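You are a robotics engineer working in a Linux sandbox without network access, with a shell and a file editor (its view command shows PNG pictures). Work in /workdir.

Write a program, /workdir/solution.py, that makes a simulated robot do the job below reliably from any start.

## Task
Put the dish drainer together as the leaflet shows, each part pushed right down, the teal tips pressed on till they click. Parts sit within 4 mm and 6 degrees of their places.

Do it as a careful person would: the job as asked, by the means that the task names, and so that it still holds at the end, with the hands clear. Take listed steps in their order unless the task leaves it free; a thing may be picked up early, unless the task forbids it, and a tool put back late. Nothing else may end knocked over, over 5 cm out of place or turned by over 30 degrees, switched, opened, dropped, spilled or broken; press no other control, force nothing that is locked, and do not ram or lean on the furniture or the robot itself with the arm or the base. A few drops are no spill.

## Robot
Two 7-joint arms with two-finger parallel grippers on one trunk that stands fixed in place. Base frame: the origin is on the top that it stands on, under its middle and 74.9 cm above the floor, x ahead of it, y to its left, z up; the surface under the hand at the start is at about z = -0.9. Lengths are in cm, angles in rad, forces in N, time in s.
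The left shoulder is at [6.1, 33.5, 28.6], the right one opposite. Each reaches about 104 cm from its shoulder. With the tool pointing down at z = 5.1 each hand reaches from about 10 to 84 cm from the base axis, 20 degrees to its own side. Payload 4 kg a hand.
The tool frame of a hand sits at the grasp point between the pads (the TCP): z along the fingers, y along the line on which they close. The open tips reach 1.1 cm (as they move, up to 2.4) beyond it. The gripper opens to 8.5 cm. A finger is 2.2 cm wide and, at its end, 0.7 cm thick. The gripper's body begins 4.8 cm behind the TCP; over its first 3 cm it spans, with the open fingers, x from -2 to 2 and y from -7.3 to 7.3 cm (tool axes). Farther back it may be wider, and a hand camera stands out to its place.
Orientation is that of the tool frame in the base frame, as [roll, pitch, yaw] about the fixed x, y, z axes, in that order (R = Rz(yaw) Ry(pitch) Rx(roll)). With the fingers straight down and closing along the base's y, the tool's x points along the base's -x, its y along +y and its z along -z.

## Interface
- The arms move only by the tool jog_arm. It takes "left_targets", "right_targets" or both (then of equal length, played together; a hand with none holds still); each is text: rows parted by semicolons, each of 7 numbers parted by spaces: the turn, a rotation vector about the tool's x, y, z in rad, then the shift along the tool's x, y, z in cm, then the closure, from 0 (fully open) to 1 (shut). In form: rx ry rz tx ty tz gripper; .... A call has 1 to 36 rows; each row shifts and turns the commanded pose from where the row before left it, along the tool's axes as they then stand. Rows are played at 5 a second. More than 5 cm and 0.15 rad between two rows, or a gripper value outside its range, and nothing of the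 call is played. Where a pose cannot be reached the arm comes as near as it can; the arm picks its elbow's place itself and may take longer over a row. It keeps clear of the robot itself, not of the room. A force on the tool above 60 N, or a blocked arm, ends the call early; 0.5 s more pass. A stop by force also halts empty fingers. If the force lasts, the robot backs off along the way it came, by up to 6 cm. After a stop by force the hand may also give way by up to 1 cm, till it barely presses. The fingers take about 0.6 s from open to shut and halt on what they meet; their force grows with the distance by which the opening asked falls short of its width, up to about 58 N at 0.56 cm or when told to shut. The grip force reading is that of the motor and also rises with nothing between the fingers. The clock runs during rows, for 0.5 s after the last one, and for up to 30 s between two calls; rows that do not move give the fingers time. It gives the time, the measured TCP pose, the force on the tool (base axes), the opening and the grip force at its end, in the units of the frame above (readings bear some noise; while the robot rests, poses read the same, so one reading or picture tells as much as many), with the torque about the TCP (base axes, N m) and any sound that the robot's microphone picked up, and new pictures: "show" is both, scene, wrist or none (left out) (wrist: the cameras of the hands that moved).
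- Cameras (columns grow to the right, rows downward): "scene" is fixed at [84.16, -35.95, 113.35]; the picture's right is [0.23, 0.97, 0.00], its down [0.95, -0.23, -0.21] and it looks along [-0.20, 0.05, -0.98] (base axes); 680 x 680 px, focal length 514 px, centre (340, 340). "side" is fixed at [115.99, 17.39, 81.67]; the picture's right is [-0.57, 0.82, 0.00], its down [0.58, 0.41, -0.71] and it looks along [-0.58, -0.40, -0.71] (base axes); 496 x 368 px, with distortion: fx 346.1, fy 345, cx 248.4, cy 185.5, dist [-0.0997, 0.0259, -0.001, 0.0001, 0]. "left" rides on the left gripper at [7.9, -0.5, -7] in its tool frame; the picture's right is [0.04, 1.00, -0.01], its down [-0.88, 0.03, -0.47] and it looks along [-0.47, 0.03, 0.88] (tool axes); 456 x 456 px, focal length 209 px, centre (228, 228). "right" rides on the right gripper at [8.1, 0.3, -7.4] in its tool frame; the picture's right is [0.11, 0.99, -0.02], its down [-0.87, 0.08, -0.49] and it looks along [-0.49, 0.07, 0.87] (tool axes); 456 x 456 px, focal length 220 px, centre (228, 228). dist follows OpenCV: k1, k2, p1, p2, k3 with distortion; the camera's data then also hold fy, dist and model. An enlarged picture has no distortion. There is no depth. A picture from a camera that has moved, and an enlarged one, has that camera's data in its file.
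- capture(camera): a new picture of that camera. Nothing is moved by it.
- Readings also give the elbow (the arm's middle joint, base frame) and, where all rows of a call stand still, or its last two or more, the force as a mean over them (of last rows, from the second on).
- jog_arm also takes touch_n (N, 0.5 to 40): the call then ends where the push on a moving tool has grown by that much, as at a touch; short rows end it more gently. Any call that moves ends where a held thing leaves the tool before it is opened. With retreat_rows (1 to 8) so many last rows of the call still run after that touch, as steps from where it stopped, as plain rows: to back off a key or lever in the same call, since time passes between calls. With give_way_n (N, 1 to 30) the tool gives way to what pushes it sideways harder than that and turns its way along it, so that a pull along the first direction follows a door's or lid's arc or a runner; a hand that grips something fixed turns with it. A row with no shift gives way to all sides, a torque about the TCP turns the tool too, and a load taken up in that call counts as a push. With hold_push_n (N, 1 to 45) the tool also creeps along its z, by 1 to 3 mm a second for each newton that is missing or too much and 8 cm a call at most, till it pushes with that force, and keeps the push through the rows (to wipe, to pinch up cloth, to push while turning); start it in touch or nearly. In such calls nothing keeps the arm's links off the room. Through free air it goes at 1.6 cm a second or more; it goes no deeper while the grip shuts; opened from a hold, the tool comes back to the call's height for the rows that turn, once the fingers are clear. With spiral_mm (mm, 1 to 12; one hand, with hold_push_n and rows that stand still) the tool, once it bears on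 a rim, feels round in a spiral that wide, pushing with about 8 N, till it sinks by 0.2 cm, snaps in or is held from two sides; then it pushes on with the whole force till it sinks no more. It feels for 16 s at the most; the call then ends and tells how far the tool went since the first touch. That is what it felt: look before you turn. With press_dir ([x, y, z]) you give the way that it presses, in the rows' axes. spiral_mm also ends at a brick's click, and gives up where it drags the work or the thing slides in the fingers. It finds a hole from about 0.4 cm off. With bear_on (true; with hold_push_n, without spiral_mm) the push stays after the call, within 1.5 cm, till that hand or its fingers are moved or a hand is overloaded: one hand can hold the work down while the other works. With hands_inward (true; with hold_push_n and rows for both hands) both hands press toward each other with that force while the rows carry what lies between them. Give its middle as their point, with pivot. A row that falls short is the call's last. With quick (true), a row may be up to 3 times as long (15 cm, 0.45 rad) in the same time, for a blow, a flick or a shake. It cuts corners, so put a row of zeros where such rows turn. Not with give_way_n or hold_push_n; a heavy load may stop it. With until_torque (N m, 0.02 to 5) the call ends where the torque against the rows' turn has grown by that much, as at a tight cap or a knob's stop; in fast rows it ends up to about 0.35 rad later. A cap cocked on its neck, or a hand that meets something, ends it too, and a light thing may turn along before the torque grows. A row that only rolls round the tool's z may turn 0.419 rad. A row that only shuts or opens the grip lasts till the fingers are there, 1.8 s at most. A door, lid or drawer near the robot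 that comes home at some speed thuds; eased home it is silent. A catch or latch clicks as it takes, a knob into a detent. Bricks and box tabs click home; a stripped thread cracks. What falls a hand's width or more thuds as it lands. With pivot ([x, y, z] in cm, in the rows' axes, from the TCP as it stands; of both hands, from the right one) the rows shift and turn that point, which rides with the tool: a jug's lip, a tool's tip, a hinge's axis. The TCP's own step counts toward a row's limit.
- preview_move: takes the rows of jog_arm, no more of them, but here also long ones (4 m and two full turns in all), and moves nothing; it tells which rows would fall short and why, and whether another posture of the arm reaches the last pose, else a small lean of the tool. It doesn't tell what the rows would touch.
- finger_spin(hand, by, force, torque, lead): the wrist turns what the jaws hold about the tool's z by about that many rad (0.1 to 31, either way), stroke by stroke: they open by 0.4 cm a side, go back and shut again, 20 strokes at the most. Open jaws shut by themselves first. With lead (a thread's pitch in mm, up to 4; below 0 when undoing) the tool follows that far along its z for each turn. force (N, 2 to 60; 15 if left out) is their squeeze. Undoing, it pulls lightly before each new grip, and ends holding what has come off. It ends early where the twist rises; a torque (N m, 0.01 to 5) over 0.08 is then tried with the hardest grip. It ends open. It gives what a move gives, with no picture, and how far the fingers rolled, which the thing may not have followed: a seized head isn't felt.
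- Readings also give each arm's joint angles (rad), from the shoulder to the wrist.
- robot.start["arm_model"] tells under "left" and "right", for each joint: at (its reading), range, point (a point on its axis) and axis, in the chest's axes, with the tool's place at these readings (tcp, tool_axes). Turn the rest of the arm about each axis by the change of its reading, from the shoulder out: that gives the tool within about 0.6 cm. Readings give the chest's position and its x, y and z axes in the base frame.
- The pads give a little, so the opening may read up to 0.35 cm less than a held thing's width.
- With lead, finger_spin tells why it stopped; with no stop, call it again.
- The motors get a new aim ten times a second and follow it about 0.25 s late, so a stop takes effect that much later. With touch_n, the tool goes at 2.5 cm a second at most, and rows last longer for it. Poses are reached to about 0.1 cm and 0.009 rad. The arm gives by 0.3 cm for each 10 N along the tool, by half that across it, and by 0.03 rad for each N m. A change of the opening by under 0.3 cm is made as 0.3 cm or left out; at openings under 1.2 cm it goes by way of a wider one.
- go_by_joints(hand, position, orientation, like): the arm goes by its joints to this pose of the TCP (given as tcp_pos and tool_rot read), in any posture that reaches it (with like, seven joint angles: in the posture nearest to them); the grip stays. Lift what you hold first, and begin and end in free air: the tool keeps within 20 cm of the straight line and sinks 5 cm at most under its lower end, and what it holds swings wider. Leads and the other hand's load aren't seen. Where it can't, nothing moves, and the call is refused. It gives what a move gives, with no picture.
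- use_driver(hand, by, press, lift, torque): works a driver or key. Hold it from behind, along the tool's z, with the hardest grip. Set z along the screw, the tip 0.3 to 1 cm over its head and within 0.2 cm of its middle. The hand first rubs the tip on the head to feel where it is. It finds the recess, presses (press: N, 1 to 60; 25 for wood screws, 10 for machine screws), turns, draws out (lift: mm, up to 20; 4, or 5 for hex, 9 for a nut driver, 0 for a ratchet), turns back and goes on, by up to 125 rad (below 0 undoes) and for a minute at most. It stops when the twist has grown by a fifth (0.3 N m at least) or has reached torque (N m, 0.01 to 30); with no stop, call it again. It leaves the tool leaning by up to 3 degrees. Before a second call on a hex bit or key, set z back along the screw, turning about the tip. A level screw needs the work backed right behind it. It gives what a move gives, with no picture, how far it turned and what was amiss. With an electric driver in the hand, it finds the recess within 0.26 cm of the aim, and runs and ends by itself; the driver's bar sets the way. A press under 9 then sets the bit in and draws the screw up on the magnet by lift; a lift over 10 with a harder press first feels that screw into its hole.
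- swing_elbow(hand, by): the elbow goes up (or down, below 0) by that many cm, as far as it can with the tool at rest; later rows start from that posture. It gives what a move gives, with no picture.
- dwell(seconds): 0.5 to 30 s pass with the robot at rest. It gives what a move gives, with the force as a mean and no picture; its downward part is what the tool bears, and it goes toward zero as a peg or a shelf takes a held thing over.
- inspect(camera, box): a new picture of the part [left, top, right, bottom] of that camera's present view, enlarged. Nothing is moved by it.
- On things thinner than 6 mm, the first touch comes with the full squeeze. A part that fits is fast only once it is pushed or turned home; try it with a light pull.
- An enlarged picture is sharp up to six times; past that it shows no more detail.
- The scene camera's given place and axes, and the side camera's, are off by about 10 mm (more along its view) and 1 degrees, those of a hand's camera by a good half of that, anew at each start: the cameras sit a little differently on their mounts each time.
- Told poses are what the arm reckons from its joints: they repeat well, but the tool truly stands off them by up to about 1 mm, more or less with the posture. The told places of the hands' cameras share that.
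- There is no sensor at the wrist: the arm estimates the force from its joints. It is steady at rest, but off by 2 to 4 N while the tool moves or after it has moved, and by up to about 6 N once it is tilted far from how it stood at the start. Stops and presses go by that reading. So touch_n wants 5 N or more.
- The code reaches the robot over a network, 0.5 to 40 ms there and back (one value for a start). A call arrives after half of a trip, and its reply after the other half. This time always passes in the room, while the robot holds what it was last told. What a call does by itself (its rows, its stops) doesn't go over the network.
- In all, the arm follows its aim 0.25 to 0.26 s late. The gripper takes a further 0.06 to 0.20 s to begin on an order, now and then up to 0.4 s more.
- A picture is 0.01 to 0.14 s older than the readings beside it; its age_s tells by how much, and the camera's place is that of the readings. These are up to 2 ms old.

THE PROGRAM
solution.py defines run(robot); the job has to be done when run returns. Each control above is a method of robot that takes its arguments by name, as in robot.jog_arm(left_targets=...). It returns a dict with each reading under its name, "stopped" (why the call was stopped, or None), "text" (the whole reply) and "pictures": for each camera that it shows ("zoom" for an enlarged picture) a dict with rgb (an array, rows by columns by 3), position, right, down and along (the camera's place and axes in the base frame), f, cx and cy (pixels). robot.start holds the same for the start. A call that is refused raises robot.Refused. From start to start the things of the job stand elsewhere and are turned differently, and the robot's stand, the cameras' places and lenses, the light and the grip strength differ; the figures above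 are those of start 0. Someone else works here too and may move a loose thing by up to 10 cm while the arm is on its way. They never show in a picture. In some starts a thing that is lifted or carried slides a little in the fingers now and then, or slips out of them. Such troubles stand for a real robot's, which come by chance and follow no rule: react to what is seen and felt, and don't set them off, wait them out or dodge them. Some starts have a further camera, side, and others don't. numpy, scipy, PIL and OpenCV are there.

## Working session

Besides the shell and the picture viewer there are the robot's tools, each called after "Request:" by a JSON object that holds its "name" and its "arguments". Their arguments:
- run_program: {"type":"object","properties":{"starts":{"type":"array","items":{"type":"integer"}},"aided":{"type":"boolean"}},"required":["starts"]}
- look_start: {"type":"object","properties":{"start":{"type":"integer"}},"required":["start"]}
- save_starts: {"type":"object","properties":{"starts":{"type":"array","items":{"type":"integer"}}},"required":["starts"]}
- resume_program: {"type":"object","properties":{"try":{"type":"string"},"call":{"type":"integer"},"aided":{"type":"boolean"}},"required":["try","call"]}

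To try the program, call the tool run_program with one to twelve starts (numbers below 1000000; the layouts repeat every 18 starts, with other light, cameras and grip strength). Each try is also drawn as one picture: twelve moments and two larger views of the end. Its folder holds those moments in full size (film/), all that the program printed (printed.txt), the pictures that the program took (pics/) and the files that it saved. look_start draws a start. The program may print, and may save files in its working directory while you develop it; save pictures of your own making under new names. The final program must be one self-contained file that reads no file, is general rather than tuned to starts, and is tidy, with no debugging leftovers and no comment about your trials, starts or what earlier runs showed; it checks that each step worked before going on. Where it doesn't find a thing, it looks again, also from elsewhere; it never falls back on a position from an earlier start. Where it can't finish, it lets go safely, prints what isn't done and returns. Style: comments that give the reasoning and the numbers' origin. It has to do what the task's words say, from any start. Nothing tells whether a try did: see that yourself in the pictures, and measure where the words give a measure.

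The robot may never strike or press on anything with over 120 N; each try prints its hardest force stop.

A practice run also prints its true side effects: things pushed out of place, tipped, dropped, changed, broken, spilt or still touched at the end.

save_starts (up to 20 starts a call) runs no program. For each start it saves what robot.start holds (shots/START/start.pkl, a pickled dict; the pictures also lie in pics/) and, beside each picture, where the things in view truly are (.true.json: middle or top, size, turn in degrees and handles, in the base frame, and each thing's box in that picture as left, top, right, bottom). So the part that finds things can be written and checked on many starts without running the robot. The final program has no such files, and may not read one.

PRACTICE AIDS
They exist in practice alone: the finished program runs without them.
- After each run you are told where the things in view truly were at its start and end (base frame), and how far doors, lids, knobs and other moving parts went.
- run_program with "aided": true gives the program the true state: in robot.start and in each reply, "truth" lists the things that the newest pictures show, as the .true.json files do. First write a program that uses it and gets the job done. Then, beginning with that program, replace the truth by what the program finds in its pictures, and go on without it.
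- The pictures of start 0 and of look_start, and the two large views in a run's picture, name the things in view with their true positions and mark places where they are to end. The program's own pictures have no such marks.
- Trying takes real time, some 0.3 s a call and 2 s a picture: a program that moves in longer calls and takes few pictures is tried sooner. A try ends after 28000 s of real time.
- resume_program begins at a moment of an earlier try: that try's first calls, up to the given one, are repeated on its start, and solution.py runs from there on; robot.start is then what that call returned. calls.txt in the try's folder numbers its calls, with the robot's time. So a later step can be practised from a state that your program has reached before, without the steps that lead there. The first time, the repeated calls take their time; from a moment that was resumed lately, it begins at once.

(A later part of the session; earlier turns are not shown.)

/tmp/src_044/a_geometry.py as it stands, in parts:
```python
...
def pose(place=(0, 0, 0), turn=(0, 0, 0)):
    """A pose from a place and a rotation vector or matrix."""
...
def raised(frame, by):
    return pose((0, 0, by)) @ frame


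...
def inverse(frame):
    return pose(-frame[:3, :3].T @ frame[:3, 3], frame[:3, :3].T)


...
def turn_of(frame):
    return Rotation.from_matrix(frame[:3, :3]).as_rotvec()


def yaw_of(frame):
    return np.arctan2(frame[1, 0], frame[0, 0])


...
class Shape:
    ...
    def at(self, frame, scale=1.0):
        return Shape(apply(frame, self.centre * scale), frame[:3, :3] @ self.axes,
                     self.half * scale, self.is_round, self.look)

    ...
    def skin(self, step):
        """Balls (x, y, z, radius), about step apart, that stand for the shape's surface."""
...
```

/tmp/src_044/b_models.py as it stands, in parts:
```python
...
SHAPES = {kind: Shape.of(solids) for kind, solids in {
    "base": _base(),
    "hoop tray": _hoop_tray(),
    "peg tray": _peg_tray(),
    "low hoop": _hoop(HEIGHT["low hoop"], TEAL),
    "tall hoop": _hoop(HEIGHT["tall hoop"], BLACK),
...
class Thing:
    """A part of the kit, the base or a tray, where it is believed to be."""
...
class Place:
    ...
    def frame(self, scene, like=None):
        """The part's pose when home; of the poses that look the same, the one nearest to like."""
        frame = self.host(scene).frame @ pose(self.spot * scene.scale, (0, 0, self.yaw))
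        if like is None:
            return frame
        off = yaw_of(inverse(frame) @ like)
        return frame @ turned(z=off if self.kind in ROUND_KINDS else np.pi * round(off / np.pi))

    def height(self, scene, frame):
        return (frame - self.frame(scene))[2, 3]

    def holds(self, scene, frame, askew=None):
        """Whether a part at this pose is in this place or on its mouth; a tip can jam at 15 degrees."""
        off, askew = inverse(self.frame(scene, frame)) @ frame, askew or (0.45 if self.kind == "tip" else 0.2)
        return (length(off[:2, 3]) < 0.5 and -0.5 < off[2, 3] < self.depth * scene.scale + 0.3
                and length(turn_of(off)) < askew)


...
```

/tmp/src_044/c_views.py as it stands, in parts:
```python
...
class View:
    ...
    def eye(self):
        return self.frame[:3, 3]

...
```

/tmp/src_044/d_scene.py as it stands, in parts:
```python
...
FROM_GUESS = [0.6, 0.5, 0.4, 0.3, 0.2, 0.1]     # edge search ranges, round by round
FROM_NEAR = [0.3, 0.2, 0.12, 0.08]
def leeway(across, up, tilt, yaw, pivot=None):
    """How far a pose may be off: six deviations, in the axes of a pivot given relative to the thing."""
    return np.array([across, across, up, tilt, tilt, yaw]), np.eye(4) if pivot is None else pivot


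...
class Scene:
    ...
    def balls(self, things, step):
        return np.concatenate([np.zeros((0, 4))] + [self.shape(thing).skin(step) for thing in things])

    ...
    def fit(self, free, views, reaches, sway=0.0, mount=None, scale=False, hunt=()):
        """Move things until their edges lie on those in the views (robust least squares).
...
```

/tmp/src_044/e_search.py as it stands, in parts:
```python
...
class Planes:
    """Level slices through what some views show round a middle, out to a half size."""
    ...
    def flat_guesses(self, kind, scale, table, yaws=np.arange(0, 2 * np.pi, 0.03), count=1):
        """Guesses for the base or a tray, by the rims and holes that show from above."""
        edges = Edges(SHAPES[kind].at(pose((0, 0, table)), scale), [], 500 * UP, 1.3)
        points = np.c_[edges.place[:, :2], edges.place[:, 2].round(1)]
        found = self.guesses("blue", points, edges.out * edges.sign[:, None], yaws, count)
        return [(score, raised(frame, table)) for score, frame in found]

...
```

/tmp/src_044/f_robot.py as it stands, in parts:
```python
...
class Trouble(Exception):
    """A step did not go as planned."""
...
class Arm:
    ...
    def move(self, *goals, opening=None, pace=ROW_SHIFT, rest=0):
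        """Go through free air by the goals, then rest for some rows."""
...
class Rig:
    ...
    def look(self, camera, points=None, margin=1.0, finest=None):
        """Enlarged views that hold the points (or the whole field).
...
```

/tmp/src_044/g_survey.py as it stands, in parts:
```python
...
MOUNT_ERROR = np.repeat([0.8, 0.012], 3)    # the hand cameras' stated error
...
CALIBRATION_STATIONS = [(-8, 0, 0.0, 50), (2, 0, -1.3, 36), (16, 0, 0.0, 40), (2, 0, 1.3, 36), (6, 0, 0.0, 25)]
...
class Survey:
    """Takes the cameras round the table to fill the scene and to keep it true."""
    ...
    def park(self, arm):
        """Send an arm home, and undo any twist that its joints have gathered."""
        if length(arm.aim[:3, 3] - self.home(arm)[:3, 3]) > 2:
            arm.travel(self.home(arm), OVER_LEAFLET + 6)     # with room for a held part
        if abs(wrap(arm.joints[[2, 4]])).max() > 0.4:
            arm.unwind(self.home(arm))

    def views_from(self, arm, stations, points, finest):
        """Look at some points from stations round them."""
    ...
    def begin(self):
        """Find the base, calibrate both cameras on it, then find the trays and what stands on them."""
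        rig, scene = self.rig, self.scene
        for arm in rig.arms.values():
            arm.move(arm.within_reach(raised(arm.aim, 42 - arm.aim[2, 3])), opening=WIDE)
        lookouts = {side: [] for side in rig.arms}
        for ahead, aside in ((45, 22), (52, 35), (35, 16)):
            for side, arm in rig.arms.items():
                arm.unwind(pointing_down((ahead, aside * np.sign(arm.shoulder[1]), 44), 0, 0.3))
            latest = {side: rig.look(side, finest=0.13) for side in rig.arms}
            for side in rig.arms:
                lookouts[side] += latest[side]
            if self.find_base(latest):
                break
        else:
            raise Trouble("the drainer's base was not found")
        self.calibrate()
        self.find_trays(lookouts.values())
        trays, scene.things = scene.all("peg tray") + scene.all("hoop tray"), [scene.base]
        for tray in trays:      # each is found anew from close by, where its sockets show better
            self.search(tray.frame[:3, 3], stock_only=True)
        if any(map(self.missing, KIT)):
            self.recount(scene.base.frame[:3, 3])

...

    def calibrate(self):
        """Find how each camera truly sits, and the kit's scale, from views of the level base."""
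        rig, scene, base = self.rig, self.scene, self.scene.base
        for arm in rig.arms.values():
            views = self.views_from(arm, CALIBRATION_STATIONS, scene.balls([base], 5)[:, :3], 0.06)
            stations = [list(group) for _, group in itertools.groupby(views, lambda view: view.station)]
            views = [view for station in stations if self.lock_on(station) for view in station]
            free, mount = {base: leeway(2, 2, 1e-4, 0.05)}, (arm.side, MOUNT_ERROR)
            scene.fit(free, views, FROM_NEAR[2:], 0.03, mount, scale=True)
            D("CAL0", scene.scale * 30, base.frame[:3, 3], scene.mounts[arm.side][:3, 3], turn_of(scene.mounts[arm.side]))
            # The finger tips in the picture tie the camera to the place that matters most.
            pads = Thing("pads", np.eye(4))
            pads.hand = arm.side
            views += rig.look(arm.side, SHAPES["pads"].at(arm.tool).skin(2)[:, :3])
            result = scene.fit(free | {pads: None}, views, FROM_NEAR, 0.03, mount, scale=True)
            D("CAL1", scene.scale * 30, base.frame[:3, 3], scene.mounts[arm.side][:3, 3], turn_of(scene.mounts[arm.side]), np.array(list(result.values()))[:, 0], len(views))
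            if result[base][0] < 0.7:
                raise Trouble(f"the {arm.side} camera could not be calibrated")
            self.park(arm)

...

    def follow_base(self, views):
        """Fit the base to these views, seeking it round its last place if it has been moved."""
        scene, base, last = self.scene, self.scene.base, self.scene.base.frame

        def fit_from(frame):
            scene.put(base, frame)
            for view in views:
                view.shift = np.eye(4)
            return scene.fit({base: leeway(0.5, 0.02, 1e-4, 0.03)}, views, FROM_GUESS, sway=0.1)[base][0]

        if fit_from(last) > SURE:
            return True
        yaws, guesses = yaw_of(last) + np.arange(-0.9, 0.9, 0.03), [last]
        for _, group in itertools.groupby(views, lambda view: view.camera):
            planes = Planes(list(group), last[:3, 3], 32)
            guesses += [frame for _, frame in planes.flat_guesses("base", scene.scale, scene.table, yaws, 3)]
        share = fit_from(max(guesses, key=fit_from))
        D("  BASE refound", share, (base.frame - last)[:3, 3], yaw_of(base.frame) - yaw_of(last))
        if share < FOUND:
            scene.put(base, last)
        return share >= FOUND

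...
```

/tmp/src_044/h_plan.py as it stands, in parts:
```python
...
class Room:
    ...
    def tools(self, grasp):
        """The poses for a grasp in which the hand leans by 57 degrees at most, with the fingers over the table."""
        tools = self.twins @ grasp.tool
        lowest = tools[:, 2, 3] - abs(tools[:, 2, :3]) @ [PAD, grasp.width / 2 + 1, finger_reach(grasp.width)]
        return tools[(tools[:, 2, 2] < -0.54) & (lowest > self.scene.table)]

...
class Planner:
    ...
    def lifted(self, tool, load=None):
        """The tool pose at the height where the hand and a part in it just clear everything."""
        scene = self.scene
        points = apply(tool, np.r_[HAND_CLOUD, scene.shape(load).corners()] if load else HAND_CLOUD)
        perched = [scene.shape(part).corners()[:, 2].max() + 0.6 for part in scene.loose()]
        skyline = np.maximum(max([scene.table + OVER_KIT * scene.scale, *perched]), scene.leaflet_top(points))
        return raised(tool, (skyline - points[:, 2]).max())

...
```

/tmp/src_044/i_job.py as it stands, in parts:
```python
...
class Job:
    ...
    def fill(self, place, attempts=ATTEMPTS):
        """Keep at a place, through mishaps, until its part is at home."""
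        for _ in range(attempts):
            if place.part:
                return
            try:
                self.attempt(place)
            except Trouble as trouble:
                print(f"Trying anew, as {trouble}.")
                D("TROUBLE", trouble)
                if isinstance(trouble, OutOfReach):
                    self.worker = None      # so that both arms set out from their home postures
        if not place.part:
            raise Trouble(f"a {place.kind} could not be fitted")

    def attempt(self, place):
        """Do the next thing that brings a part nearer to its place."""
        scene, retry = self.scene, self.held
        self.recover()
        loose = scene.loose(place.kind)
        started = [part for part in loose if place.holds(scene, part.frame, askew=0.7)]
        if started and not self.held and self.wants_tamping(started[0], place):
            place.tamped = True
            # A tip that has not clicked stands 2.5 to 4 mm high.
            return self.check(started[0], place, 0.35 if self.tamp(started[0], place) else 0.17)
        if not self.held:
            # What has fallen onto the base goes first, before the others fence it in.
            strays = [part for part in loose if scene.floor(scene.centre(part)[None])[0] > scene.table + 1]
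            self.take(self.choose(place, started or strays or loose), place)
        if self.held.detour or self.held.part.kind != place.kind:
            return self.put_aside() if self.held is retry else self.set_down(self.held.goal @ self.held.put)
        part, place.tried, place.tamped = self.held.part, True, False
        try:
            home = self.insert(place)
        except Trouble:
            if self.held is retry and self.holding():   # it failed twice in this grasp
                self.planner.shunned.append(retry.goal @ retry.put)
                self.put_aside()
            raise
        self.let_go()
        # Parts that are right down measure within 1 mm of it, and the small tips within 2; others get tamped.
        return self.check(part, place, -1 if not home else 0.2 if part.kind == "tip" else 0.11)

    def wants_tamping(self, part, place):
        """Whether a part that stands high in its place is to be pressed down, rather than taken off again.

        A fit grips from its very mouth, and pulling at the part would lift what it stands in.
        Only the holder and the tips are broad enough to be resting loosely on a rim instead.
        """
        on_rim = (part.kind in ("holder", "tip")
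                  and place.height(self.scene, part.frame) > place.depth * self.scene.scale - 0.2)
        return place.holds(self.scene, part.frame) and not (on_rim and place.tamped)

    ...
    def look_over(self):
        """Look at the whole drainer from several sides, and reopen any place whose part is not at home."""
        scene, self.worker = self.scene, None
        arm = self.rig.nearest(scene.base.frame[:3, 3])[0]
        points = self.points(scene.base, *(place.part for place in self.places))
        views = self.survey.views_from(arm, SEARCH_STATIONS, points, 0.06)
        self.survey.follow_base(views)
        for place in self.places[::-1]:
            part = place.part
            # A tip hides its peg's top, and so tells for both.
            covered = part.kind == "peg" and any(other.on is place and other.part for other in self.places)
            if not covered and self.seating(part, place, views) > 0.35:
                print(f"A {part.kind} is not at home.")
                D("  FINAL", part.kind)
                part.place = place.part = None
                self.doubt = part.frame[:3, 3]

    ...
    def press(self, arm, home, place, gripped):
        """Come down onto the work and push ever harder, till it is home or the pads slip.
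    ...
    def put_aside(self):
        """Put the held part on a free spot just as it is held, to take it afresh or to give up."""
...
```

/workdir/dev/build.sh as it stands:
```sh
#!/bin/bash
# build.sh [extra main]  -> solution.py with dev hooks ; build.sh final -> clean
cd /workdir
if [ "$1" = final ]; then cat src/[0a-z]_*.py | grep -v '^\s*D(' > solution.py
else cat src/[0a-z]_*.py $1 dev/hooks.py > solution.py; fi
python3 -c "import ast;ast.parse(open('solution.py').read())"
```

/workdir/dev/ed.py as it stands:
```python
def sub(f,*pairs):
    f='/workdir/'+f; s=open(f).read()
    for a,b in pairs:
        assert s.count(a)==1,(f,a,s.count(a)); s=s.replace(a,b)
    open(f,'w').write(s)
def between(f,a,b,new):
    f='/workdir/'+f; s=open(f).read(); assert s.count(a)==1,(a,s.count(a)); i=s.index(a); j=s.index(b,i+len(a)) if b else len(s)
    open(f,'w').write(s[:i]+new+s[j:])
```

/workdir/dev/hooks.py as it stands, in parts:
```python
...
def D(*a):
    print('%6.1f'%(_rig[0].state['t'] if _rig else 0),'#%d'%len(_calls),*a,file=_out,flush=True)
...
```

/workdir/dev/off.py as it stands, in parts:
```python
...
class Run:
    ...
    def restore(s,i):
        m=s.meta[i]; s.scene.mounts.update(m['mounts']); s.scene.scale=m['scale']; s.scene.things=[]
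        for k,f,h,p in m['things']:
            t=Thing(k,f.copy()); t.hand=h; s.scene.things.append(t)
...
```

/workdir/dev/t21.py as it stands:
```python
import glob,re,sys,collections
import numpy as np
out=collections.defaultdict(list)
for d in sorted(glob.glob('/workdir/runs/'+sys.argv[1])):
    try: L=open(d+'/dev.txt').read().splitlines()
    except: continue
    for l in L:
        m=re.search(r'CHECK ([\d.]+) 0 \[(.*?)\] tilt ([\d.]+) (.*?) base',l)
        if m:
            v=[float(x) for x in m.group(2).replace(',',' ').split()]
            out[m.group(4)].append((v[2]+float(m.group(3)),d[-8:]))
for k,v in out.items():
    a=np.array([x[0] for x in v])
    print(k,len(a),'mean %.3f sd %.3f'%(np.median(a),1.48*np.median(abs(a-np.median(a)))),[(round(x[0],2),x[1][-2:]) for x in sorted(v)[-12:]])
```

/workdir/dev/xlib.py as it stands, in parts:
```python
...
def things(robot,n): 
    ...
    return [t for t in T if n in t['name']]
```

```bash
cd /workdir/dev && python3 - <<'EOF'
from ed import sub,between
sub('src/g_survey.py',
('''        self.calibrate()
''','''        for arm in rig.arms.values():
            if not any(self.calibrate(arm) > least for least in (0.7, 0.6, 0.5)):   # poor light may cost some edges
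                raise Trouble(f"the {arm.side} camera could not be calibrated")
'''))
between('src/g_survey.py','    def calibrate(self):','    def follow_base(','''    def calibrate(self, arm):
        """Find how a camera truly sits, and the kit's scale, from views of the level base.

        Returns the share of the base's edges that then fit times that of the finger tips': 0.8 to 0.95 if all is well.
        """
        rig, scene, base = self.rig, self.scene, self.scene.base
        scene.mounts[arm.side] = np.eye(4)
        views = self.views_from(arm, CALIBRATION_STATIONS, scene.balls([base], 5)[:, :3], 0.06)
        stations = [list(group) for _, group in itertools.groupby(views, lambda view: view.station)]
        free, mount = {base: leeway(2, 2, 1e-4, 0.05)}, (arm.side, MOUNT_ERROR)
        for _ in range(2):      # a station that is too far off at first locks on with what the others have told
            locked = [view for station in stations if self.lock_on(station) for view in station]
            scene.fit(free, locked, FROM_NEAR[2:], 0.03, mount, scale=True)
            D("CAL0", scene.scale * 30, base.frame[:3, 3], scene.mounts[arm.side][:3, 3], turn_of(scene.mounts[arm.side]))
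            if locked == views:
                break
        # The finger tips in the picture tie the camera to the place that matters most.
        pads = Thing("pads", np.eye(4))
        pads.hand = arm.side
        views += rig.look(arm.side, SHAPES["pads"].at(arm.tool).skin(2)[:, :3])
        result = scene.fit(free | {pads: None}, views, FROM_NEAR, 0.03, mount, scale=True)
        D("CAL1", scene.scale * 30, base.frame[:3, 3], scene.mounts[arm.side][:3, 3], turn_of(scene.mounts[arm.side]), np.array(list(result.values()))[:, 0], len(views))
        self.park(arm)
        return result[base][0] * result[pads][0]

    def lock_on(self, views):
        """Turn and shift a camera station until the base that it sees falls on the known one, if it can be done."""
        scene, base = self.scene, self.scene.base
        yaws = yaw_of(base.frame) + np.arange(-0.06, 0.07, 0.02)
        planes = Planes(views, base.frame[:3, 3], 24)
        guesses = [planes.flat_guesses("base", scene.scale, scene.table + step, yaws)[0] for step in range(-3, 4)]
        seen = Thing("base", max(guesses, key=lambda guess: guess[0])[1])
        scene.things.remove(base)
        share, _ = scene.fit({seen: leeway(1, 1, 0.02, 0.05)}, views, FROM_GUESS)[seen]
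        scene.things.append(base)
        D("lock", round(share, 2), (base.frame - seen.frame)[:3, 3])
        if share < 0.8:     # caught on the wrong edge of the rim, it still shows two thirds
            return False
        for view in views:
            view.shift = view.shift @ inverse(view.frame) @ base.frame @ inverse(seen.frame) @ view.frame
        return True

''')
sub('src/b_models.py',
('''    def holds(self, scene, frame, askew=None):
        """Whether a part at this pose is in this place or on its mouth; a tip can jam at 15 degrees."""
        off, askew = inverse(self.frame(scene, frame)) @ frame, askew or (0.45 if self.kind == "tip" else 0.2)
''','''    def reopen(self):
        """Count its part as loose again."""
        self.part.place = None
        self.part = None

    def holds(self, scene, frame, askew=None):
        """Whether a part at this pose is in this place or on its mouth; a tip can jam at 30 degrees."""
        off, askew = inverse(self.frame(scene, frame)) @ frame, askew or (0.7 if self.kind == "tip" else 0.2)
'''))
sub('src/i_job.py',
('''                part.place = place.part = None
''','''                place.reopen()
'''),
('''                self.attempt(place)
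''','''                self.attempt(place.on if place.on and not place.on.part else place)
'''),
('''                self.put_aside()
            raise
''','''                self.put_aside()
                if place.on:    # the fault may lie with the part that it goes onto
                    place.on.reopen()
            raise
'''),
('''        Only the holder and the tips are broad enough to be resting loosely on a rim instead.
        """
        on_rim = (part.kind in ("holder", "tip")
                  and place.height(self.scene, part.frame) > place.depth * self.scene.scale - 0.2)
''','''        Only the holder is broad enough to be resting loosely on a rim instead.
        """
        on_rim = part.kind == "holder" and place.height(self.scene, part.frame) > place.depth * self.scene.scale - 0.2
'''))
EOF
grep -n "def pinches" -A40 ../src/h_plan.py | cut -d- -f2- | cut -c1-150; grep -n "DEPTHS =" -A3 ../src/h_plan.py; sed -n 1,60p ../src/e_search.py
```

```text
33:def pinches(kind):
    """Where a part is pinched, and where else once it has fallen: point, yaw of the hand, width, cost."""
    top, across = HEIGHT[kind], np.pi / 2
    if "hoop" in kind:      # by the bar, or by a leg
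        return ([((x, 0, top - WIRE), 0, 2 * WIRE, 0.4 * abs(x)) for x in (0, -0.8, 0.8, -1.6, 1.6)],
                [((x, 0, top - 2.5 - down), yaw, 2 * WIRE, 1 + 0.4 * down) for x in (-HOOP_SPAN, HOOP_SPAN)
                 for yaw in (0, across) for down in np.arange(0, top - 3, 1.2)])
    if kind == "holder":    # right across, or by an end wall
        return ([((0, y, 7.3), across, 5.6, 0.3 * abs(y)) for y in (0, -1.5, 1.5, -3, 3)]
                + [((0, y, 7.3), 0, 0.28, 3) for y in (-4.36, 4.36)],
                [((0, y, z), across, 5.6, 1) for y in (-3, 0, 3) for z in (1.3, 4.25)]
                + [((x, y, 7.7), 0, 0.28, 3) for x in (-1, 0, 1) for y in (-4.36, 4.36)])
    if kind == "divider":   # by the faces of its tab, or by its edges or other faces
        return ([((0, 0, 9.7), 0, 0.4, 0)],
                [((0, 0, 9.8), across, 2.74, 0.5)] + [((0, 0, z), across, 4.9, 1) for z in (1.5, 4, 6.5)]
                + [((x, 0, z), 0, 0.4, 1) for x, z in ((0, 1), (-1.5, 4), (1.5, 4))])
    if kind == "peg":
        return [((0, 0, 7.4), 0, 1.2, 0)], [((0, 0, z), 0, 1.2, 0.3 * (7.4 - z)) for z in np.arange(7.4, 0, -1.3)]
    return [((0, 0, 0.9), 0, 1.7, 0)], [((0, 0, 0.7), 0, 1.7, 0)]


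# How far the finger tips go past the pinched point; the deeper, the more a part can slide and still be held.
DEPTHS = {"low hoop": (1.7, 1.0, 0.5), "tall hoop": (1.7, 1.0, 0.5), "holder": (1.5, 0.4),
          "divider": (1.4, 0.5), "peg": (1.3, 0.6), "tip": (0.6, 0.3, 0.1)}
LYING_HEIGHT = {"low hoop": WIRE, "tall hoop": WIRE, "holder": 0.9, "divider": 0.2, "peg": 0.6, "tip": 0.85}


def grasps(kind, scale, fallen):
    """All ways to hold a part, from every side."""
    usual, other = pinches(kind)
    # Each pinch with: where on the pad (aside, deep), and a roll; a round bar can be taken aslant.
    holds = [(*pinch, 0, depth, 0.4 * rank, roll) for pinch in usual for rank, depth in enumerate(DEPTHS[kind])
             for roll in (np.arange(-2 - 6 * fallen, 3 + 6 * fallen) * 0.15 if "hoop" in kind else [0])]
    if fallen:
        # The floor lets the finger tips only just past a lying part, and a leaning pad only with its corner.
        low = max(LYING_HEIGHT[kind] * scale - 0.2, 0)
        inset = low / np.sqrt(2)
        spots = [(0, 1.2, 0), (0, low, 0.5), (PAD - inset, inset, 1), (inset - PAD, inset, 1)]
        if kind in ROUND_KINDS:     # these roll into corners, where the fingers have to stay over the rims
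            spots += [(aside, low / 3, 2 + abs(aside)) for aside in (0, -0.45, 0.45, -0.85, 0.85)]
        rolls = (0, np.pi / 2) if kind == "tip" else (0,)   # a tip is as long as wide, and can be taken by its ends
55:DEPTHS = {"low hoop": (1.7, 1.0, 0.5), "tall hoop": (1.7, 1.0, 0.5), "holder": (1.5, 0.4),
56-          "divider": (1.4, 0.5), "peg": (1.3, 0.6), "tip": (0.6, 0.3, 0.1)}
57-LYING_HEIGHT = {"low hoop": WIRE, "tall hoop": WIRE, "holder": 0.9, "divider": 0.2, "peg": 0.6, "tip": 0.85}
58-


# --------------------------------------------------------------------------
# Finding things from scratch. The views are laid onto level planes, and each
# thing's outline is tried there at every place and yaw. The edge fit above then
# refines the best guesses and tells the true ones from the false.
# --------------------------------------------------------------------------

CELL, DIRECTIONS = 0.2, 16      # the planes' grid (half a wire's radius), and edge directions told apart


class Planes:
    """Level slices through what some views show round a middle, out to a half size."""

    def __init__(self, views, middle, half):
        self.views, self.cache = views, {}
        self.corner = np.asarray(middle[:2], float) - half
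        self.size = tuple(int(v) for v in np.broadcast_to(2 * np.asarray(half) / CELL, 2))

    def holds(self, point):
        return (abs((point[:2] - self.corner) / CELL / self.size - 0.5) < 0.5).all()

    def slice(self, feature, height):
        """An array [y, x]: the mean log blue, or how far from dark or teal the least such view is.

        A point inside a dark part looks dark from everywhere, so the last two carve out the parts
        wherever most of the camera stations see them.
        """
        layers, seen = [], collections.defaultdict(bool)
        for view in self.views:
            lens = np.array([[view.f, 0, view.middle[0] - 0.5], [0, view.f, view.middle[1] - 0.5], [0, 0, 1]])
            plane = np.array([[CELL, 0, self.corner[0]], [0, CELL, self.corner[1]], [0, 0, height], [0, 0, 1]])
            red, green, blue = np.moveaxis(view.log_rgb, 2, 0)
            image = red - green if feature == "teal" else red if feature == "dark" else blue
            layers.append(cv2.warpPerspective(image, lens @ inverse(view.frame)[:3] @ plane, self.size,
                                              flags=cv2.INTER_LINEAR | cv2.WARP_INVERSE_MAP, borderValue=np.nan))
            seen[view.station] |= np.isfinite(layers[-1])
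        if feature != "blue":
            return np.where(2 * sum(seen.values()) > len(seen), np.fmax.reduce(layers), np.float32("nan"))
        count = np.isfinite(layers).sum(0)
        return np.where(count > 0, np.nansum(layers, 0) / np.maximum(count, 1), np.nan).astype(np.float32)

    def edge_maps(self, feature, height):
        """For each direction, how clearly the slice rises that way near each second cell (0 to 1)."""
        key = feature, round(height, 1)
        if key not in self.cache:
            layer = self.slice(*key)
            rise = np.nan_to_num([cv2.Sobel(layer, -1, 1, 0), cv2.Sobel(layer, -1, 0, 1)]) / 4
            size = np.hypot(*rise) + 1e-6
            clear = size ** 2 / (size ** 2 + (0.06 if feature == "blue" else 0.15) ** 2)
            maps = []
            for angle in np.arange(DIRECTIONS, dtype=np.float32) * 2 * np.pi / DIRECTIONS:
                agree = np.maximum((rise[0] * np.cos(angle) + rise[1] * np.sin(angle)) / size - 0.7, 0) / 0.3
                maps.append(cv2.dilate(clear * agree, np.ones((3, 3)))[::2, ::2])
            # Print and grain rise every way; taking off the mean leaves them no credit.
            self.cache[key] = np.array(maps) - np.mean(maps, 0)
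        return self.cache[key]

    def guesses(self, feature, points, ways, yaws, count):
        """The best (score, pose) for an outline given as points and the ways in which the slice rises."""
```

```bash
cd /workdir; diff -rq src /tmp/src_044; grep -n "reopen\|def calibrate\|def lock_on" src/*.py; grep -n "def tamp" -A42 src/i_job.py | cut -c1-160
```

```text
Files src/b_models.py and /tmp/src_044/b_models.py differ
Files src/g_survey.py and /tmp/src_044/g_survey.py differ
Files src/i_job.py and /tmp/src_044/i_job.py differ
src/b_models.py:157:    def reopen(self):
src/g_survey.py:113:    def calibrate(self, arm):
src/g_survey.py:138:    def lock_on(self, views):
src/i_job.py:89:                    place.on.reopen()
src/i_job.py:128:        """Look at the whole drainer from several sides, and reopen any place whose part is not at home."""
src/i_job.py:141:                place.reopen()
432:    def tamp(self, part, place):
433-        """Press a part that is not fully home on its top with the finger tips. Returns as insert does."""
434-        scene = self.scene
435-        opening = 4.6 * scene.scale if part.kind == "holder" else 0     # one finger on each long wall
436-        top = pointing_down((0, 0, HEIGHT[part.kind] * scene.scale + finger_reach(opening) + 0.3), np.pi / 2)
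437-        plan = self.planner.plan([part], place.frame(scene), ways=[Grasp(0, top, UP, opening)])
438-        D("=== TAMP", (self.places + [place]).index(place), part.kind, plan and plan.arm.side)
439-        if not plan:
440-            raise Trouble(f"the top of the {part.kind} cannot be reached")
441-        self.engage(plan, place)
442-        self.reach_for(plan.arm, plan.goal @ plan.put)
443-        self.post_watcher(plan, place)
444-        self.check(part, place, -1)
445-        arm, clicks, home = plan.arm, self.rig.clicks, raised(place.frame(scene) @ plan.put, -0.3)
446-        if part.kind in ("divider", *ROUND_KINDS) and tilt_of(part.frame) * HEIGHT[part.kind] > 0.2:
447-            self.straighten(arm, part, place)
448-        if self.rig.clicks == clicks:
449-            arm.move(self.planner.lifted(home), opening=opening, rest=4)
450-            self.press(arm, home, place, gripped=False)
451-        arm.move(raised(self.planner.lifted(arm.aim), 2.5), pace=2)
452-        arm.grip(WIDE)
453-        return place.kind != "tip" or self.rig.clicks > clicks
454-
455-    def straighten(self, arm, part, place):
456-        """Pinch a part that stands askew from the side toward which it leans, and push it down so held."""
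457-        scene, goal = self.scene, place.frame(self.scene)
458-        (*_, level), _, width, _ = pinches(part.kind)[0][0]
459-        leaning = part.frame[:2, 2] if part.kind in ROUND_KINDS else goal[:2, 1]
460-        outward = arm.bearing(goal[:3, 3])
461-        home = pointing_down(goal[:3, 3] + (level * scene.scale + finger_reach(width) - DEPTHS[part.kind][0]) * UP,
462-                             outward + wrap(2 * (np.arctan2(*leaning[::-1]) - outward) + np.pi) / 2)
463-        D("=== STRAIGHTEN", tilt_of(part.frame))
464-        arm.move(self.planner.lifted(home), opening=4, rest=4)
465-        if arm.lower(raised(home, place.height(scene, part.frame))) < 0.3:
466-            arm.grip(0)
467-            self.press(arm, home, place, gripped=True)
468-            arm.grip(4)
469-        arm.move(self.planner.lifted(home), pace=1.1)
470-
471-    def seating(self, part, place, views):
472-        """How high a part stands in its place, 1 cm off its axis; infinitely, if it is not seen there."""
473-        scene = self.scene
474-        share = self.survey.fit_seated(part, place, views)[0]
```

```bash
cd /workdir/dev && python3 - <<'EOF'
from ed import sub,between
sub('src/i_job.py',
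('''            arm.move(self.planner.lifted(home), opening=opening, rest=4)
            self.press(arm, home, place, gripped=False)
''','''            self.poise(arm, home, opening)
            self.press(arm, home, place, gripped=False)
'''),
('''        arm.move(self.planner.lifted(home), opening=4, rest=4)
''','''        self.poise(arm, home, 4)
'''),
('''    def straighten(self, arm, part, place):
''','''    def poise(self, arm, tool, opening):
        """Bring the empty hand to above a pose. Closing fingers reach farther down, so they get room for that."""
        arm.move(raised(self.planner.lifted(arm.aim), 2), raised(self.planner.lifted(tool), 2))
        arm.move(opening=opening, rest=3)
        arm.move(self.planner.lifted(tool), pace=1, rest=1)

    def straighten(self, arm, part, place):
'''))
EOF
cat > t23.py <<'EOF'
# redo the calibration offline from saved pictures, with the told camera pose spoilt on purpose
from off import *
import types,io,contextlib
rng=np.random.default_rng(1)
for name in sys.argv[2:]:
    r=Run(name); txt=open(r.d+'/dev.txt').read().splitlines()
    cal=[l for l in txt if 'CAL1' in l]
    for side,l in zip(('left','right'),cal):
        c=int(l.split('#')[1].split()[0]); last=max(i for i,m in enumerate(r.meta) if m['call']<=c)
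        sts=[]; i=last-1
        while len(set(sts+[r.meta[i]['station']]))<=5: sts.append(r.meta[i]['station']); i-=1
        first=i+1
        for trial in range(int(sys.argv[1])):
            r.restore(first); sc=r.scene
            views=[r.view(i) for i in range(last-1,first-1,-1)]; pad=r.view(last)
            off=np.eye(4)
            if trial:
                err=pose(rng.normal(0,1,3)*[.9,.9,0]+[0,0,rng.choice([-2.8,2.8])],rng.normal(0,.015,3)); off=good@inverse(err)
                for v in views+[pad]: v.told=v.told@off
            def look(*a): pad.shift=views[0].shift; return [pad]
            s=Survey(types.SimpleNamespace(scene=sc,look=look)); s.views_from=lambda *a:list(views); s.park=lambda a:None
            buf=io.StringIO(); t=time.time()
            with contextlib.redirect_stdout(buf): q=s.calibrate(types.SimpleNamespace(side=side,tool=pad.tools[side]))
            M=off@sc.mounts[side]
            if not trial: good=M
            print(name[-2:],side,trial,'q %.2f scale %.2f'%(q,sc.scale*30),M[:3,3].round(2),turn_of(M),[float(x.split()[1]) for x in buf.getvalue().splitlines() if x.startswith('lock')],'%.0fs'%(time.time()-t))
EOF
timeout 560 python3 t23.py 3 044_start79 042_start65 2>&1 | cut -c1-170
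```

```text
79 left 0 q 0.89 scale 28.25 [-0.19 -0.45  2.06] [-0.003 -0.012 -0.001] [1.0, 1.0, 1.0, 1.0, 1.0] 6s
79 left 1 q 0.88 scale 28.25 [-0.19 -0.46  2.06] [-0.003 -0.012 -0.001] [1.0, 1.0, 1.0, 1.0, 1.0] 6s
79 left 2 q 0.88 scale 28.25 [-0.19 -0.45  2.06] [-0.003 -0.012 -0.001] [1.0, 1.0, 1.0, 1.0, 1.0] 6s
79 right 0 q 0.89 scale 28.22 [-0.2   0.27 -0.92] [ 0.001 -0.002 -0.001] [1.0, 1.0, 1.0, 1.0, 1.0] 6s
79 right 1 q 0.89 scale 28.22 [-0.19  0.28 -0.92] [ 0.001 -0.002 -0.001] [1.0, 1.0, 1.0, 1.0, 1.0] 6s
79 right 2 q 0.89 scale 28.22 [-0.2   0.27 -0.92] [ 0.001 -0.002 -0.001] [1.0, 1.0, 1.0, 1.0, 1.0] 6s
65 left 0 q 0.89 scale 31.09 [-0.08 -0.12  0.55] [ 0.007 -0.002  0.004] [1.0, 1.0, 1.0, 1.0, 1.0] 6s
65 left 1 q 0.89 scale 31.10 [-0.07 -0.12  0.55] [ 0.007 -0.003  0.005] [1.0, 1.0, 1.0, 1.0, 1.0] 7s
65 left 2 q 0.89 scale 31.10 [-0.08 -0.12  0.54] [ 0.006 -0.002  0.005] [1.0, 1.0, 1.0, 1.0, 1.0] 7s
65 right 0 q 0.90 scale 31.08 [0.58 0.03 0.83] [-0.001 -0.001  0.004] [1.0, 1.0, 1.0, 1.0, 1.0] 7s
65 right 1 q 0.90 scale 31.08 [0.58 0.03 0.84] [-0.001 -0.001  0.005] [0.99, 1.0, 1.0, 1.0, 1.0] 7s
65 right 2 q 0.90 scale 31.08 [0.58 0.03 0.83] [-0.001 -0.001  0.005] [1.0, 1.0, 1.0, 1.0, 1.0] 7s
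```

Request:
{"name": "save_starts", "arguments": {"starts": [74]}}

```text
shots/74: start.pkl, pics/000_scene.true.json, pics/000_right.true.json, pics/000_left.true.json, pics/000_side.true.json
```

```bash
cd /workdir/dev && timeout 570 python3 t23.py 3 043_start72 044_start78 044_start74 043_start71 042_start59 042_start66 033_start53 033_start48 033_start55 2>&1 | awk '{k=$1" "$2; s[k]=s[k]" | "$5" "$7; if ($0 ~ /0\.[0-7][0-9]*[,\]] /) n=1} END{for(k in s) print k s[k]}' | sort
```

```text
48 left | 0.92 29.32 | 0.92 29.32 | 0.92 29.32
48 right | 0.91 29.38 | 0.91 29.38 | 0.91 29.38
53 left | 0.86 30.76 | 0.86 30.76 | 0.86 30.75
53 right | 0.91 30.66 | 0.90 30.66 | 0.90 30.66
55 left | 0.92 29.92 | 0.92 29.92 | 0.91 29.92
55 right | 0.92 29.91 | 0.92 29.92 | 0.92 29.91
59 left | 0.91 29.65 | 0.90 29.65 | 0.91 29.65
59 right | 0.91 29.56 | 0.91 29.56 | 0.91 29.56
66 left | 0.91 29.40 | 0.07 29.57 | 0.05 29.54
66 right | 0.91 29.39 | 0.91 29.39 | 0.91 29.39
71 left | 0.90 30.64 | 0.90 30.64 | 0.90 30.64
71 right | 0.90 30.70 | 0.90 30.70 | 0.89 30.70
72 left | 0.92 30.96 | 0.92 30.95 | 0.92 30.95
72 right | 0.88 31.05 | 0.89 31.05 | 0.88 31.05
74 left | 0.90 28.10 | 0.90 28.10 | 0.90 28.10
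74 right | 0.84 28.08 | 0.84 28.08 | 0.84 28.08
78 left | 0.90 28.97 | 0.90 28.97 | 0.90 28.97
78 right | 0.91 28.85 | 0.91 28.84 | 0.91 28.84
```

```bash
cd /workdir/dev && timeout 570 python3 t23.py 6 042_start66 2>&1 | cut -c1-190 | head -6; grep -E "base guess|lock|CAL1" ../runs/042_start66/dev.txt | head -7 | cut -c1-120; python3 resume.py 044_start74:893
```

```text
66 left 0 q 0.91 scale 29.40 [ 0.1  -0.18 -1.27] [-0.007  0.007  0.003] [1.0, 1.0, 1.0, 1.0, 1.0] 6s
66 left 1 q 0.06 scale 29.55 [-0.89 -0.81 -3.79] [-0.025  0.036 -0.008] [0.0, 0.0, 0.0, 0.0, 0.0, 0.0, 0.0, 0.0, 0.0, 0.0] 8s
66 left 2 q 0.09 scale 29.54 [-0.81 -0.26 -4.02] [ 0.02   0.005 -0.036] [0.0, 0.0, 0.0, 0.0, 0.0, 0.0, 0.0, 0.0, 0.0, 0.0] 7s
66 left 3 q 0.02 scale 29.56 [ 0.2   0.37 -3.74] [-0.     0.012 -0.025] [0.0, 0.0, 0.0, 0.0, 0.0, 0.0, 0.0, 0.0, 0.0, 0.0] 8s
66 left 4 q 0.91 scale 29.41 [ 0.1  -0.18 -1.26] [-0.007  0.007  0.003] [1.0, 1.0, 1.0, 1.0, 1.0] 6s
66 left 5 q 0.91 scale 29.39 [ 0.1  -0.18 -1.27] [-0.007  0.007  0.003] [1.0, 1.0, 1.0, 1.0, 1.0] 6s
  20.1 #12 base guess 0.96 0.9866994069509182 [ 52.  -10.8  -0.5] 1.44
  63.3 #39 lock 1.0 [-1.034  0.114 -1.528]
  63.3 #39 lock 1.0 [-0.377 -1.096 -1.759]
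  63.3 #39 lock 1.0 [-1.019  0.163 -1.687]
  63.3 #39 lock 1.0 [-0.062  0.946 -1.466]
  63.3 #39 lock 1.0 [-1.176 -0.073 -1.657]
  63.3 #40 CAL1 29.402557818706665 [ 51.143 -11.841  -0.583] [ 0.098 -0.179 -1.268] [-0.007  0.007  0.003] [0.999 0.915]
```

Request:
{"name": "resume_program", "arguments": {"try": "044_start74", "call": 893}}

```text
start 74: the program ran to its end; ended at 1228 s after 81 calls; force stops 1, the hardest at 60 N; side effects: none; picture: runs/046_start74/film.png
truly, at the start (base frame, cm): drainer base middle [42.2, 2.1, 0.8], turned 84.0 degrees; tall black hoop middle [58.5, -34.1, 4.7], turned 156.0 degrees; tall black hoop middle [44.1, -32.7, 4.7], turned 48.0 degrees; tall black hoop middle [45.3, -26.9, 4.7], turned -106.0 degrees; low teal hoop middle [52.1, -24.5, 3.1], turned -75.0 degrees; low teal hoop middle [47.0, -38.0, 3.1], turned 59.0 degrees; low teal hoop middle [53.9, -31.3, 3.1], turned 116.0 degrees; black peg middle [56.8, 29.2, 4.2], turned 178.0 degrees; black peg middle [50.5, 29.9, 4.2], turned 10.0 degrees; black peg middle [46.2, 30.1, 4.2], turned -125.0 degrees; black peg middle [43.2, 30.9, 4.2], turned -161.0 degrees; cutlery holder middle [48.3, 41.1, 3.8], turned 93.0 degrees; black divider middle [59.5, 38.3, 4.7], turned 73.0 degrees; teal tip middle [58.4, 32.7, 0.6], turned 27.0 degrees; teal tip middle [52.5, 33.9, 0.6], turned -62.0 degrees; teal tip middle [48.3, 34.7, 0.6], turned 58.0 degrees
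truly, at the end (base frame, cm): drainer base middle [42.2, 2.1, 0.8], turned 84.0 degrees; tall black hoop middle [38.2, -9.6, 5.5], turned 84.0 degrees; tall black hoop middle [38.4, -6.9, 5.6], turned 84.0 degrees; tall black hoop middle [38.7, -4.3, 5.5], turned -96.0 degrees; low teal hoop middle [39.5, 3.5, 3.9], turned -96.0 degrees; low teal hoop middle [39.0, -1.7, 3.9], turned 84.0 degrees; low teal hoop middle [39.3, 0.9, 3.9], turned 84.0 degrees; black peg middle [48.8, 5.6, 5.0], turned 140.0 degrees; black peg middle [47.7, -4.6, 5.0], turned -26.0 degrees; black peg middle [48.3, 0.5, 5.0], turned -161.0 degrees; black peg middle [47.2, -9.8, 5.0], turned 148.0 degrees; cutlery holder middle [40.3, 11.8, 4.6], turned 84.0 degrees; black divider middle [40.3, 11.8, 6.0], turned -95.0 degrees; teal tip middle [48.3, 0.5, 9.4], turned 51.0 degrees; teal tip middle [47.7, -4.6, 9.4], turned -12.0 degrees; teal tip middle [47.1, -9.8, 9.4], turned 121.0 degrees
The dish drainer is put together.
```

```bash
cd /workdir; ls runs | tail -4; grep -vE "lookout|SWING|swung|touch_n| push " runs/046_start74/dev.txt | sed -E 's/ +/ /g; s/base \[.*//' | cut -c1-110 | head -16; cd dev; python3 t21.py '044*' | cut -c1-230; grep -h "=== TAMP" ../runs/044*/dev.txt | sed 's/.*TAMP [0-9]* //' | sort | uniq -c
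```

```text
044_start79
044_start81
044_start82
046_start74
 0.0 #0 === TAMP 15 tip left
1114.6 #9 CHECK 1.00 0 [-0.157 -0.315 0.393] tilt 0.445 tip 
1114.6 #9 === STRAIGHTEN 0.44501049193585607
1125.4 #15 touch 0.73 [ 0.054 -0.063 0.73 ] [0.9, -0.2, 4.8]
1141.5 #26 ease 0.0 [-0.036 0.017 0.13 ] [1.0, 1.0, 0.6]
1151.0 #32 touch 0.85 [-0.036 0.009 0.849] [0.8, 1.4, 1.9]
1170.7 #45 > jog_arm {'hold_push_n': np.float64(31.9), 'press_dir': [0.018686593963475395, -0.0033680430358887
1172.9 #47 ease 0.0 [ 0.074 -0.071 0.049] [0.5, -0.2, 0.5]
1175.3 #53 CHECK 0.90 0 [-0.01 -0.004 -0.098] tilt 0.005 tip 
1194.4 #79 CHECK 0.99 0 [-0.037 0.031 -0.032] tilt 0.006 tip 
1194.4 #79 CHECK 0.96 0 [-0.074 -0.035 -0.015] tilt 0.002 tip 
1194.4 #79 CHECK 0.98 0 [ 0.105 -0.006 -0.018] tilt 0.003 tip 
1194.4 #79 CHECK 0.97 0 [ 0.031 0.043 -0.016] tilt 0.009 tip 
1194.4 #79 CHECK 0.64 0 [-0.003 -0.006 0.035] tilt 0.003 divider 
1194.4 #79 CHECK 0.96 0 [ 0.099 0.071 -0.043] tilt 0.002 holder 
1194.4 #79 CHECK 0.93 0 [-0.005 -0.056 -0.004] tilt 0.012 tall hoop 
low hoop 48 mean 0.015 sd 0.031 [(0.04, '78'), (0.04, '78'), (0.04, '81'), (0.05, '78'), (0.09, '77'), (0.11, '77'), (0.15, '77'), (0.15, '77'), (0.18, '77'), (0.2, '77'), (0.21, '77'), (0.21, '77')]
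tall hoop 46 mean 0.014 sd 0.050 [(0.06, '82'), (0.06, '82'), (0.06, '78'), (0.07, '82'), (0.09, '77'), (0.15, '77'), (0.16, '77'), (0.17, '77'), (0.18, '77'), (0.19, '77'), (0.54, '82'), (0.55, '82')]
holder 15 mean -0.050 sd 0.033 [(-0.08, '79'), (-0.07, '82'), (-0.07, '76'), (-0.06, '75'), (-0.05, '75'), (-0.05, '78'), (-0.04, '76'), (-0.04, '82'), (-0.03, '81'), (-0.02, '78'), (-0.01, '77'), (0.58, '79')]
divider 20 mean 0.062 sd 0.040 [(0.05, '81'), (0.06, '78'), (0.06, '77'), (0.07, '75'), (0.08, '82'), (0.09, '78'), (0.09, '76'), (0.1, '78'), (0.13, '78'), (0.16, '79'), (0.19, '77'), (0.64, '79')]
peg 28 mean -0.043 sd 0.030 [(-0.04, '74'), (-0.03, '81'), (-0.02, '75'), (-0.02, '78'), (-0.02, '75'), (-0.01, '81'), (-0.01, '76'), (-0.01, '82'), (-0.01, '76'), (-0.0, '76'), (0.01, '74'), (0.01, '77')]
tip 62 mean -0.021 sd 0.075 [(0.09, '77'), (0.29, '75'), (0.32, '75'), (0.86, '74'), (0.86, '74'), (0.88, '74'), (0.88, '74'), (0.89, '74'), (0.91, '74'), (0.92, '74'), (0.92, '74'), (0.93, '74')]
      1 divider left
      2 divider right
      3 low hoop right
      2 tall hoop right
      2 tip left
      3 tip right
```

```bash
cd /workdir && grep -hE "CHECK.*(hoop|divider)|TAMP|STRAI" runs/044_start77/dev.txt | sed -E 's/ +/ /g; s/base \[.*//' | cut -c1-90; bash dev/build.sh; python3 dev/lint.py; cp -r src /tmp/src_047
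```

```text
 215.8 #160 CHECK 0.96 0 [-0.081 -0.095 0.167] tilt 0.032 low hoop 
 215.8 #160 === TAMP 0 low hoop right
 223.9 #167 CHECK 0.97 0 [-0.072 -0.052 0.141] tilt 0.043 low hoop 
 247.4 #184 CHECK 0.97 0 [-0.01 -0.055 0.06 ] tilt 0.028 low hoop 
 291.3 #219 CHECK 0.96 0 [ 0.054 -0.061 0.114] tilt 0.036 low hoop 
 291.3 #219 === TAMP 1 low hoop right
 296.0 #224 CHECK 0.98 0 [ 0.078 -0.054 0.111] tilt 0.037 low hoop 
 319.4 #241 CHECK 0.97 0 [-0.013 -0.055 -0.026] tilt 0.025 low hoop 
 444.9 #320 CHECK 0.96 0 [ 0.111 -0.001 0.177] tilt 0.036 low hoop 
 444.9 #320 === TAMP 2 low hoop right
 448.8 #325 CHECK 0.99 0 [ 0.095 -0.016 0.166] tilt 0.039 low hoop 
 472.1 #342 CHECK 0.97 0 [-0.043 -0.036 -0.038] tilt 0.011 low hoop 
 514.4 #378 CHECK 0.98 0 [ 0.14 -0.04 0.139] tilt 0.033 tall hoop 
 514.4 #378 === TAMP 3 tall hoop right
 519.1 #383 CHECK 0.98 0 [ 0.134 -0.041 0.151] tilt 0.033 tall hoop 
 539.6 #400 CHECK 0.96 0 [ 0.152 -0.047 0.117] tilt 0.034 tall hoop 
 581.1 #435 CHECK 0.97 0 [-0.061 0.003 0.066] tilt 0.022 tall hoop 
 619.4 #469 CHECK 0.99 0 [ 0.01 -0.007 -0.038] tilt 0.006 tall hoop 
1028.1 #755 CHECK 0.87 0 [-0.008 0.058 0.171] tilt 0.019 divider 
1028.1 #755 === TAMP 7 divider left
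1032.3 #760 CHECK 0.73 0 [0.024 0.061 0.007] tilt 0.003 divider 
1053.3 #777 CHECK 0.75 0 [0.001 0.045 0.063] tilt 0.001 divider 
1399.7 #1087 CHECK 0.50 0 [-0.024 0.034 0.042] tilt 0.004 divider 
1399.7 #1087 CHECK 0.94 0 [0.002 0.019 0.033] tilt 0.009 tall hoop 
1399.7 #1087 CHECK 0.93 0 [-0.094 0.027 0.131] tilt 0.029 tall hoop 
1399.7 #1087 CHECK 0.95 0 [ 0.161 -0.028 0.162] tilt 0.028 tall hoop 
1399.7 #1087 CHECK 0.94 0 [-0.014 -0.008 0.008] tilt 0.006 low hoop 
1399.7 #1087 CHECK 0.95 0 [-0.004 -0.052 0.017] tilt 0.023 low hoop 
1399.7 #1087 CHECK 0.95 0 [-0.041 -0.038 0.088] tilt 0.026 low hoop 
```

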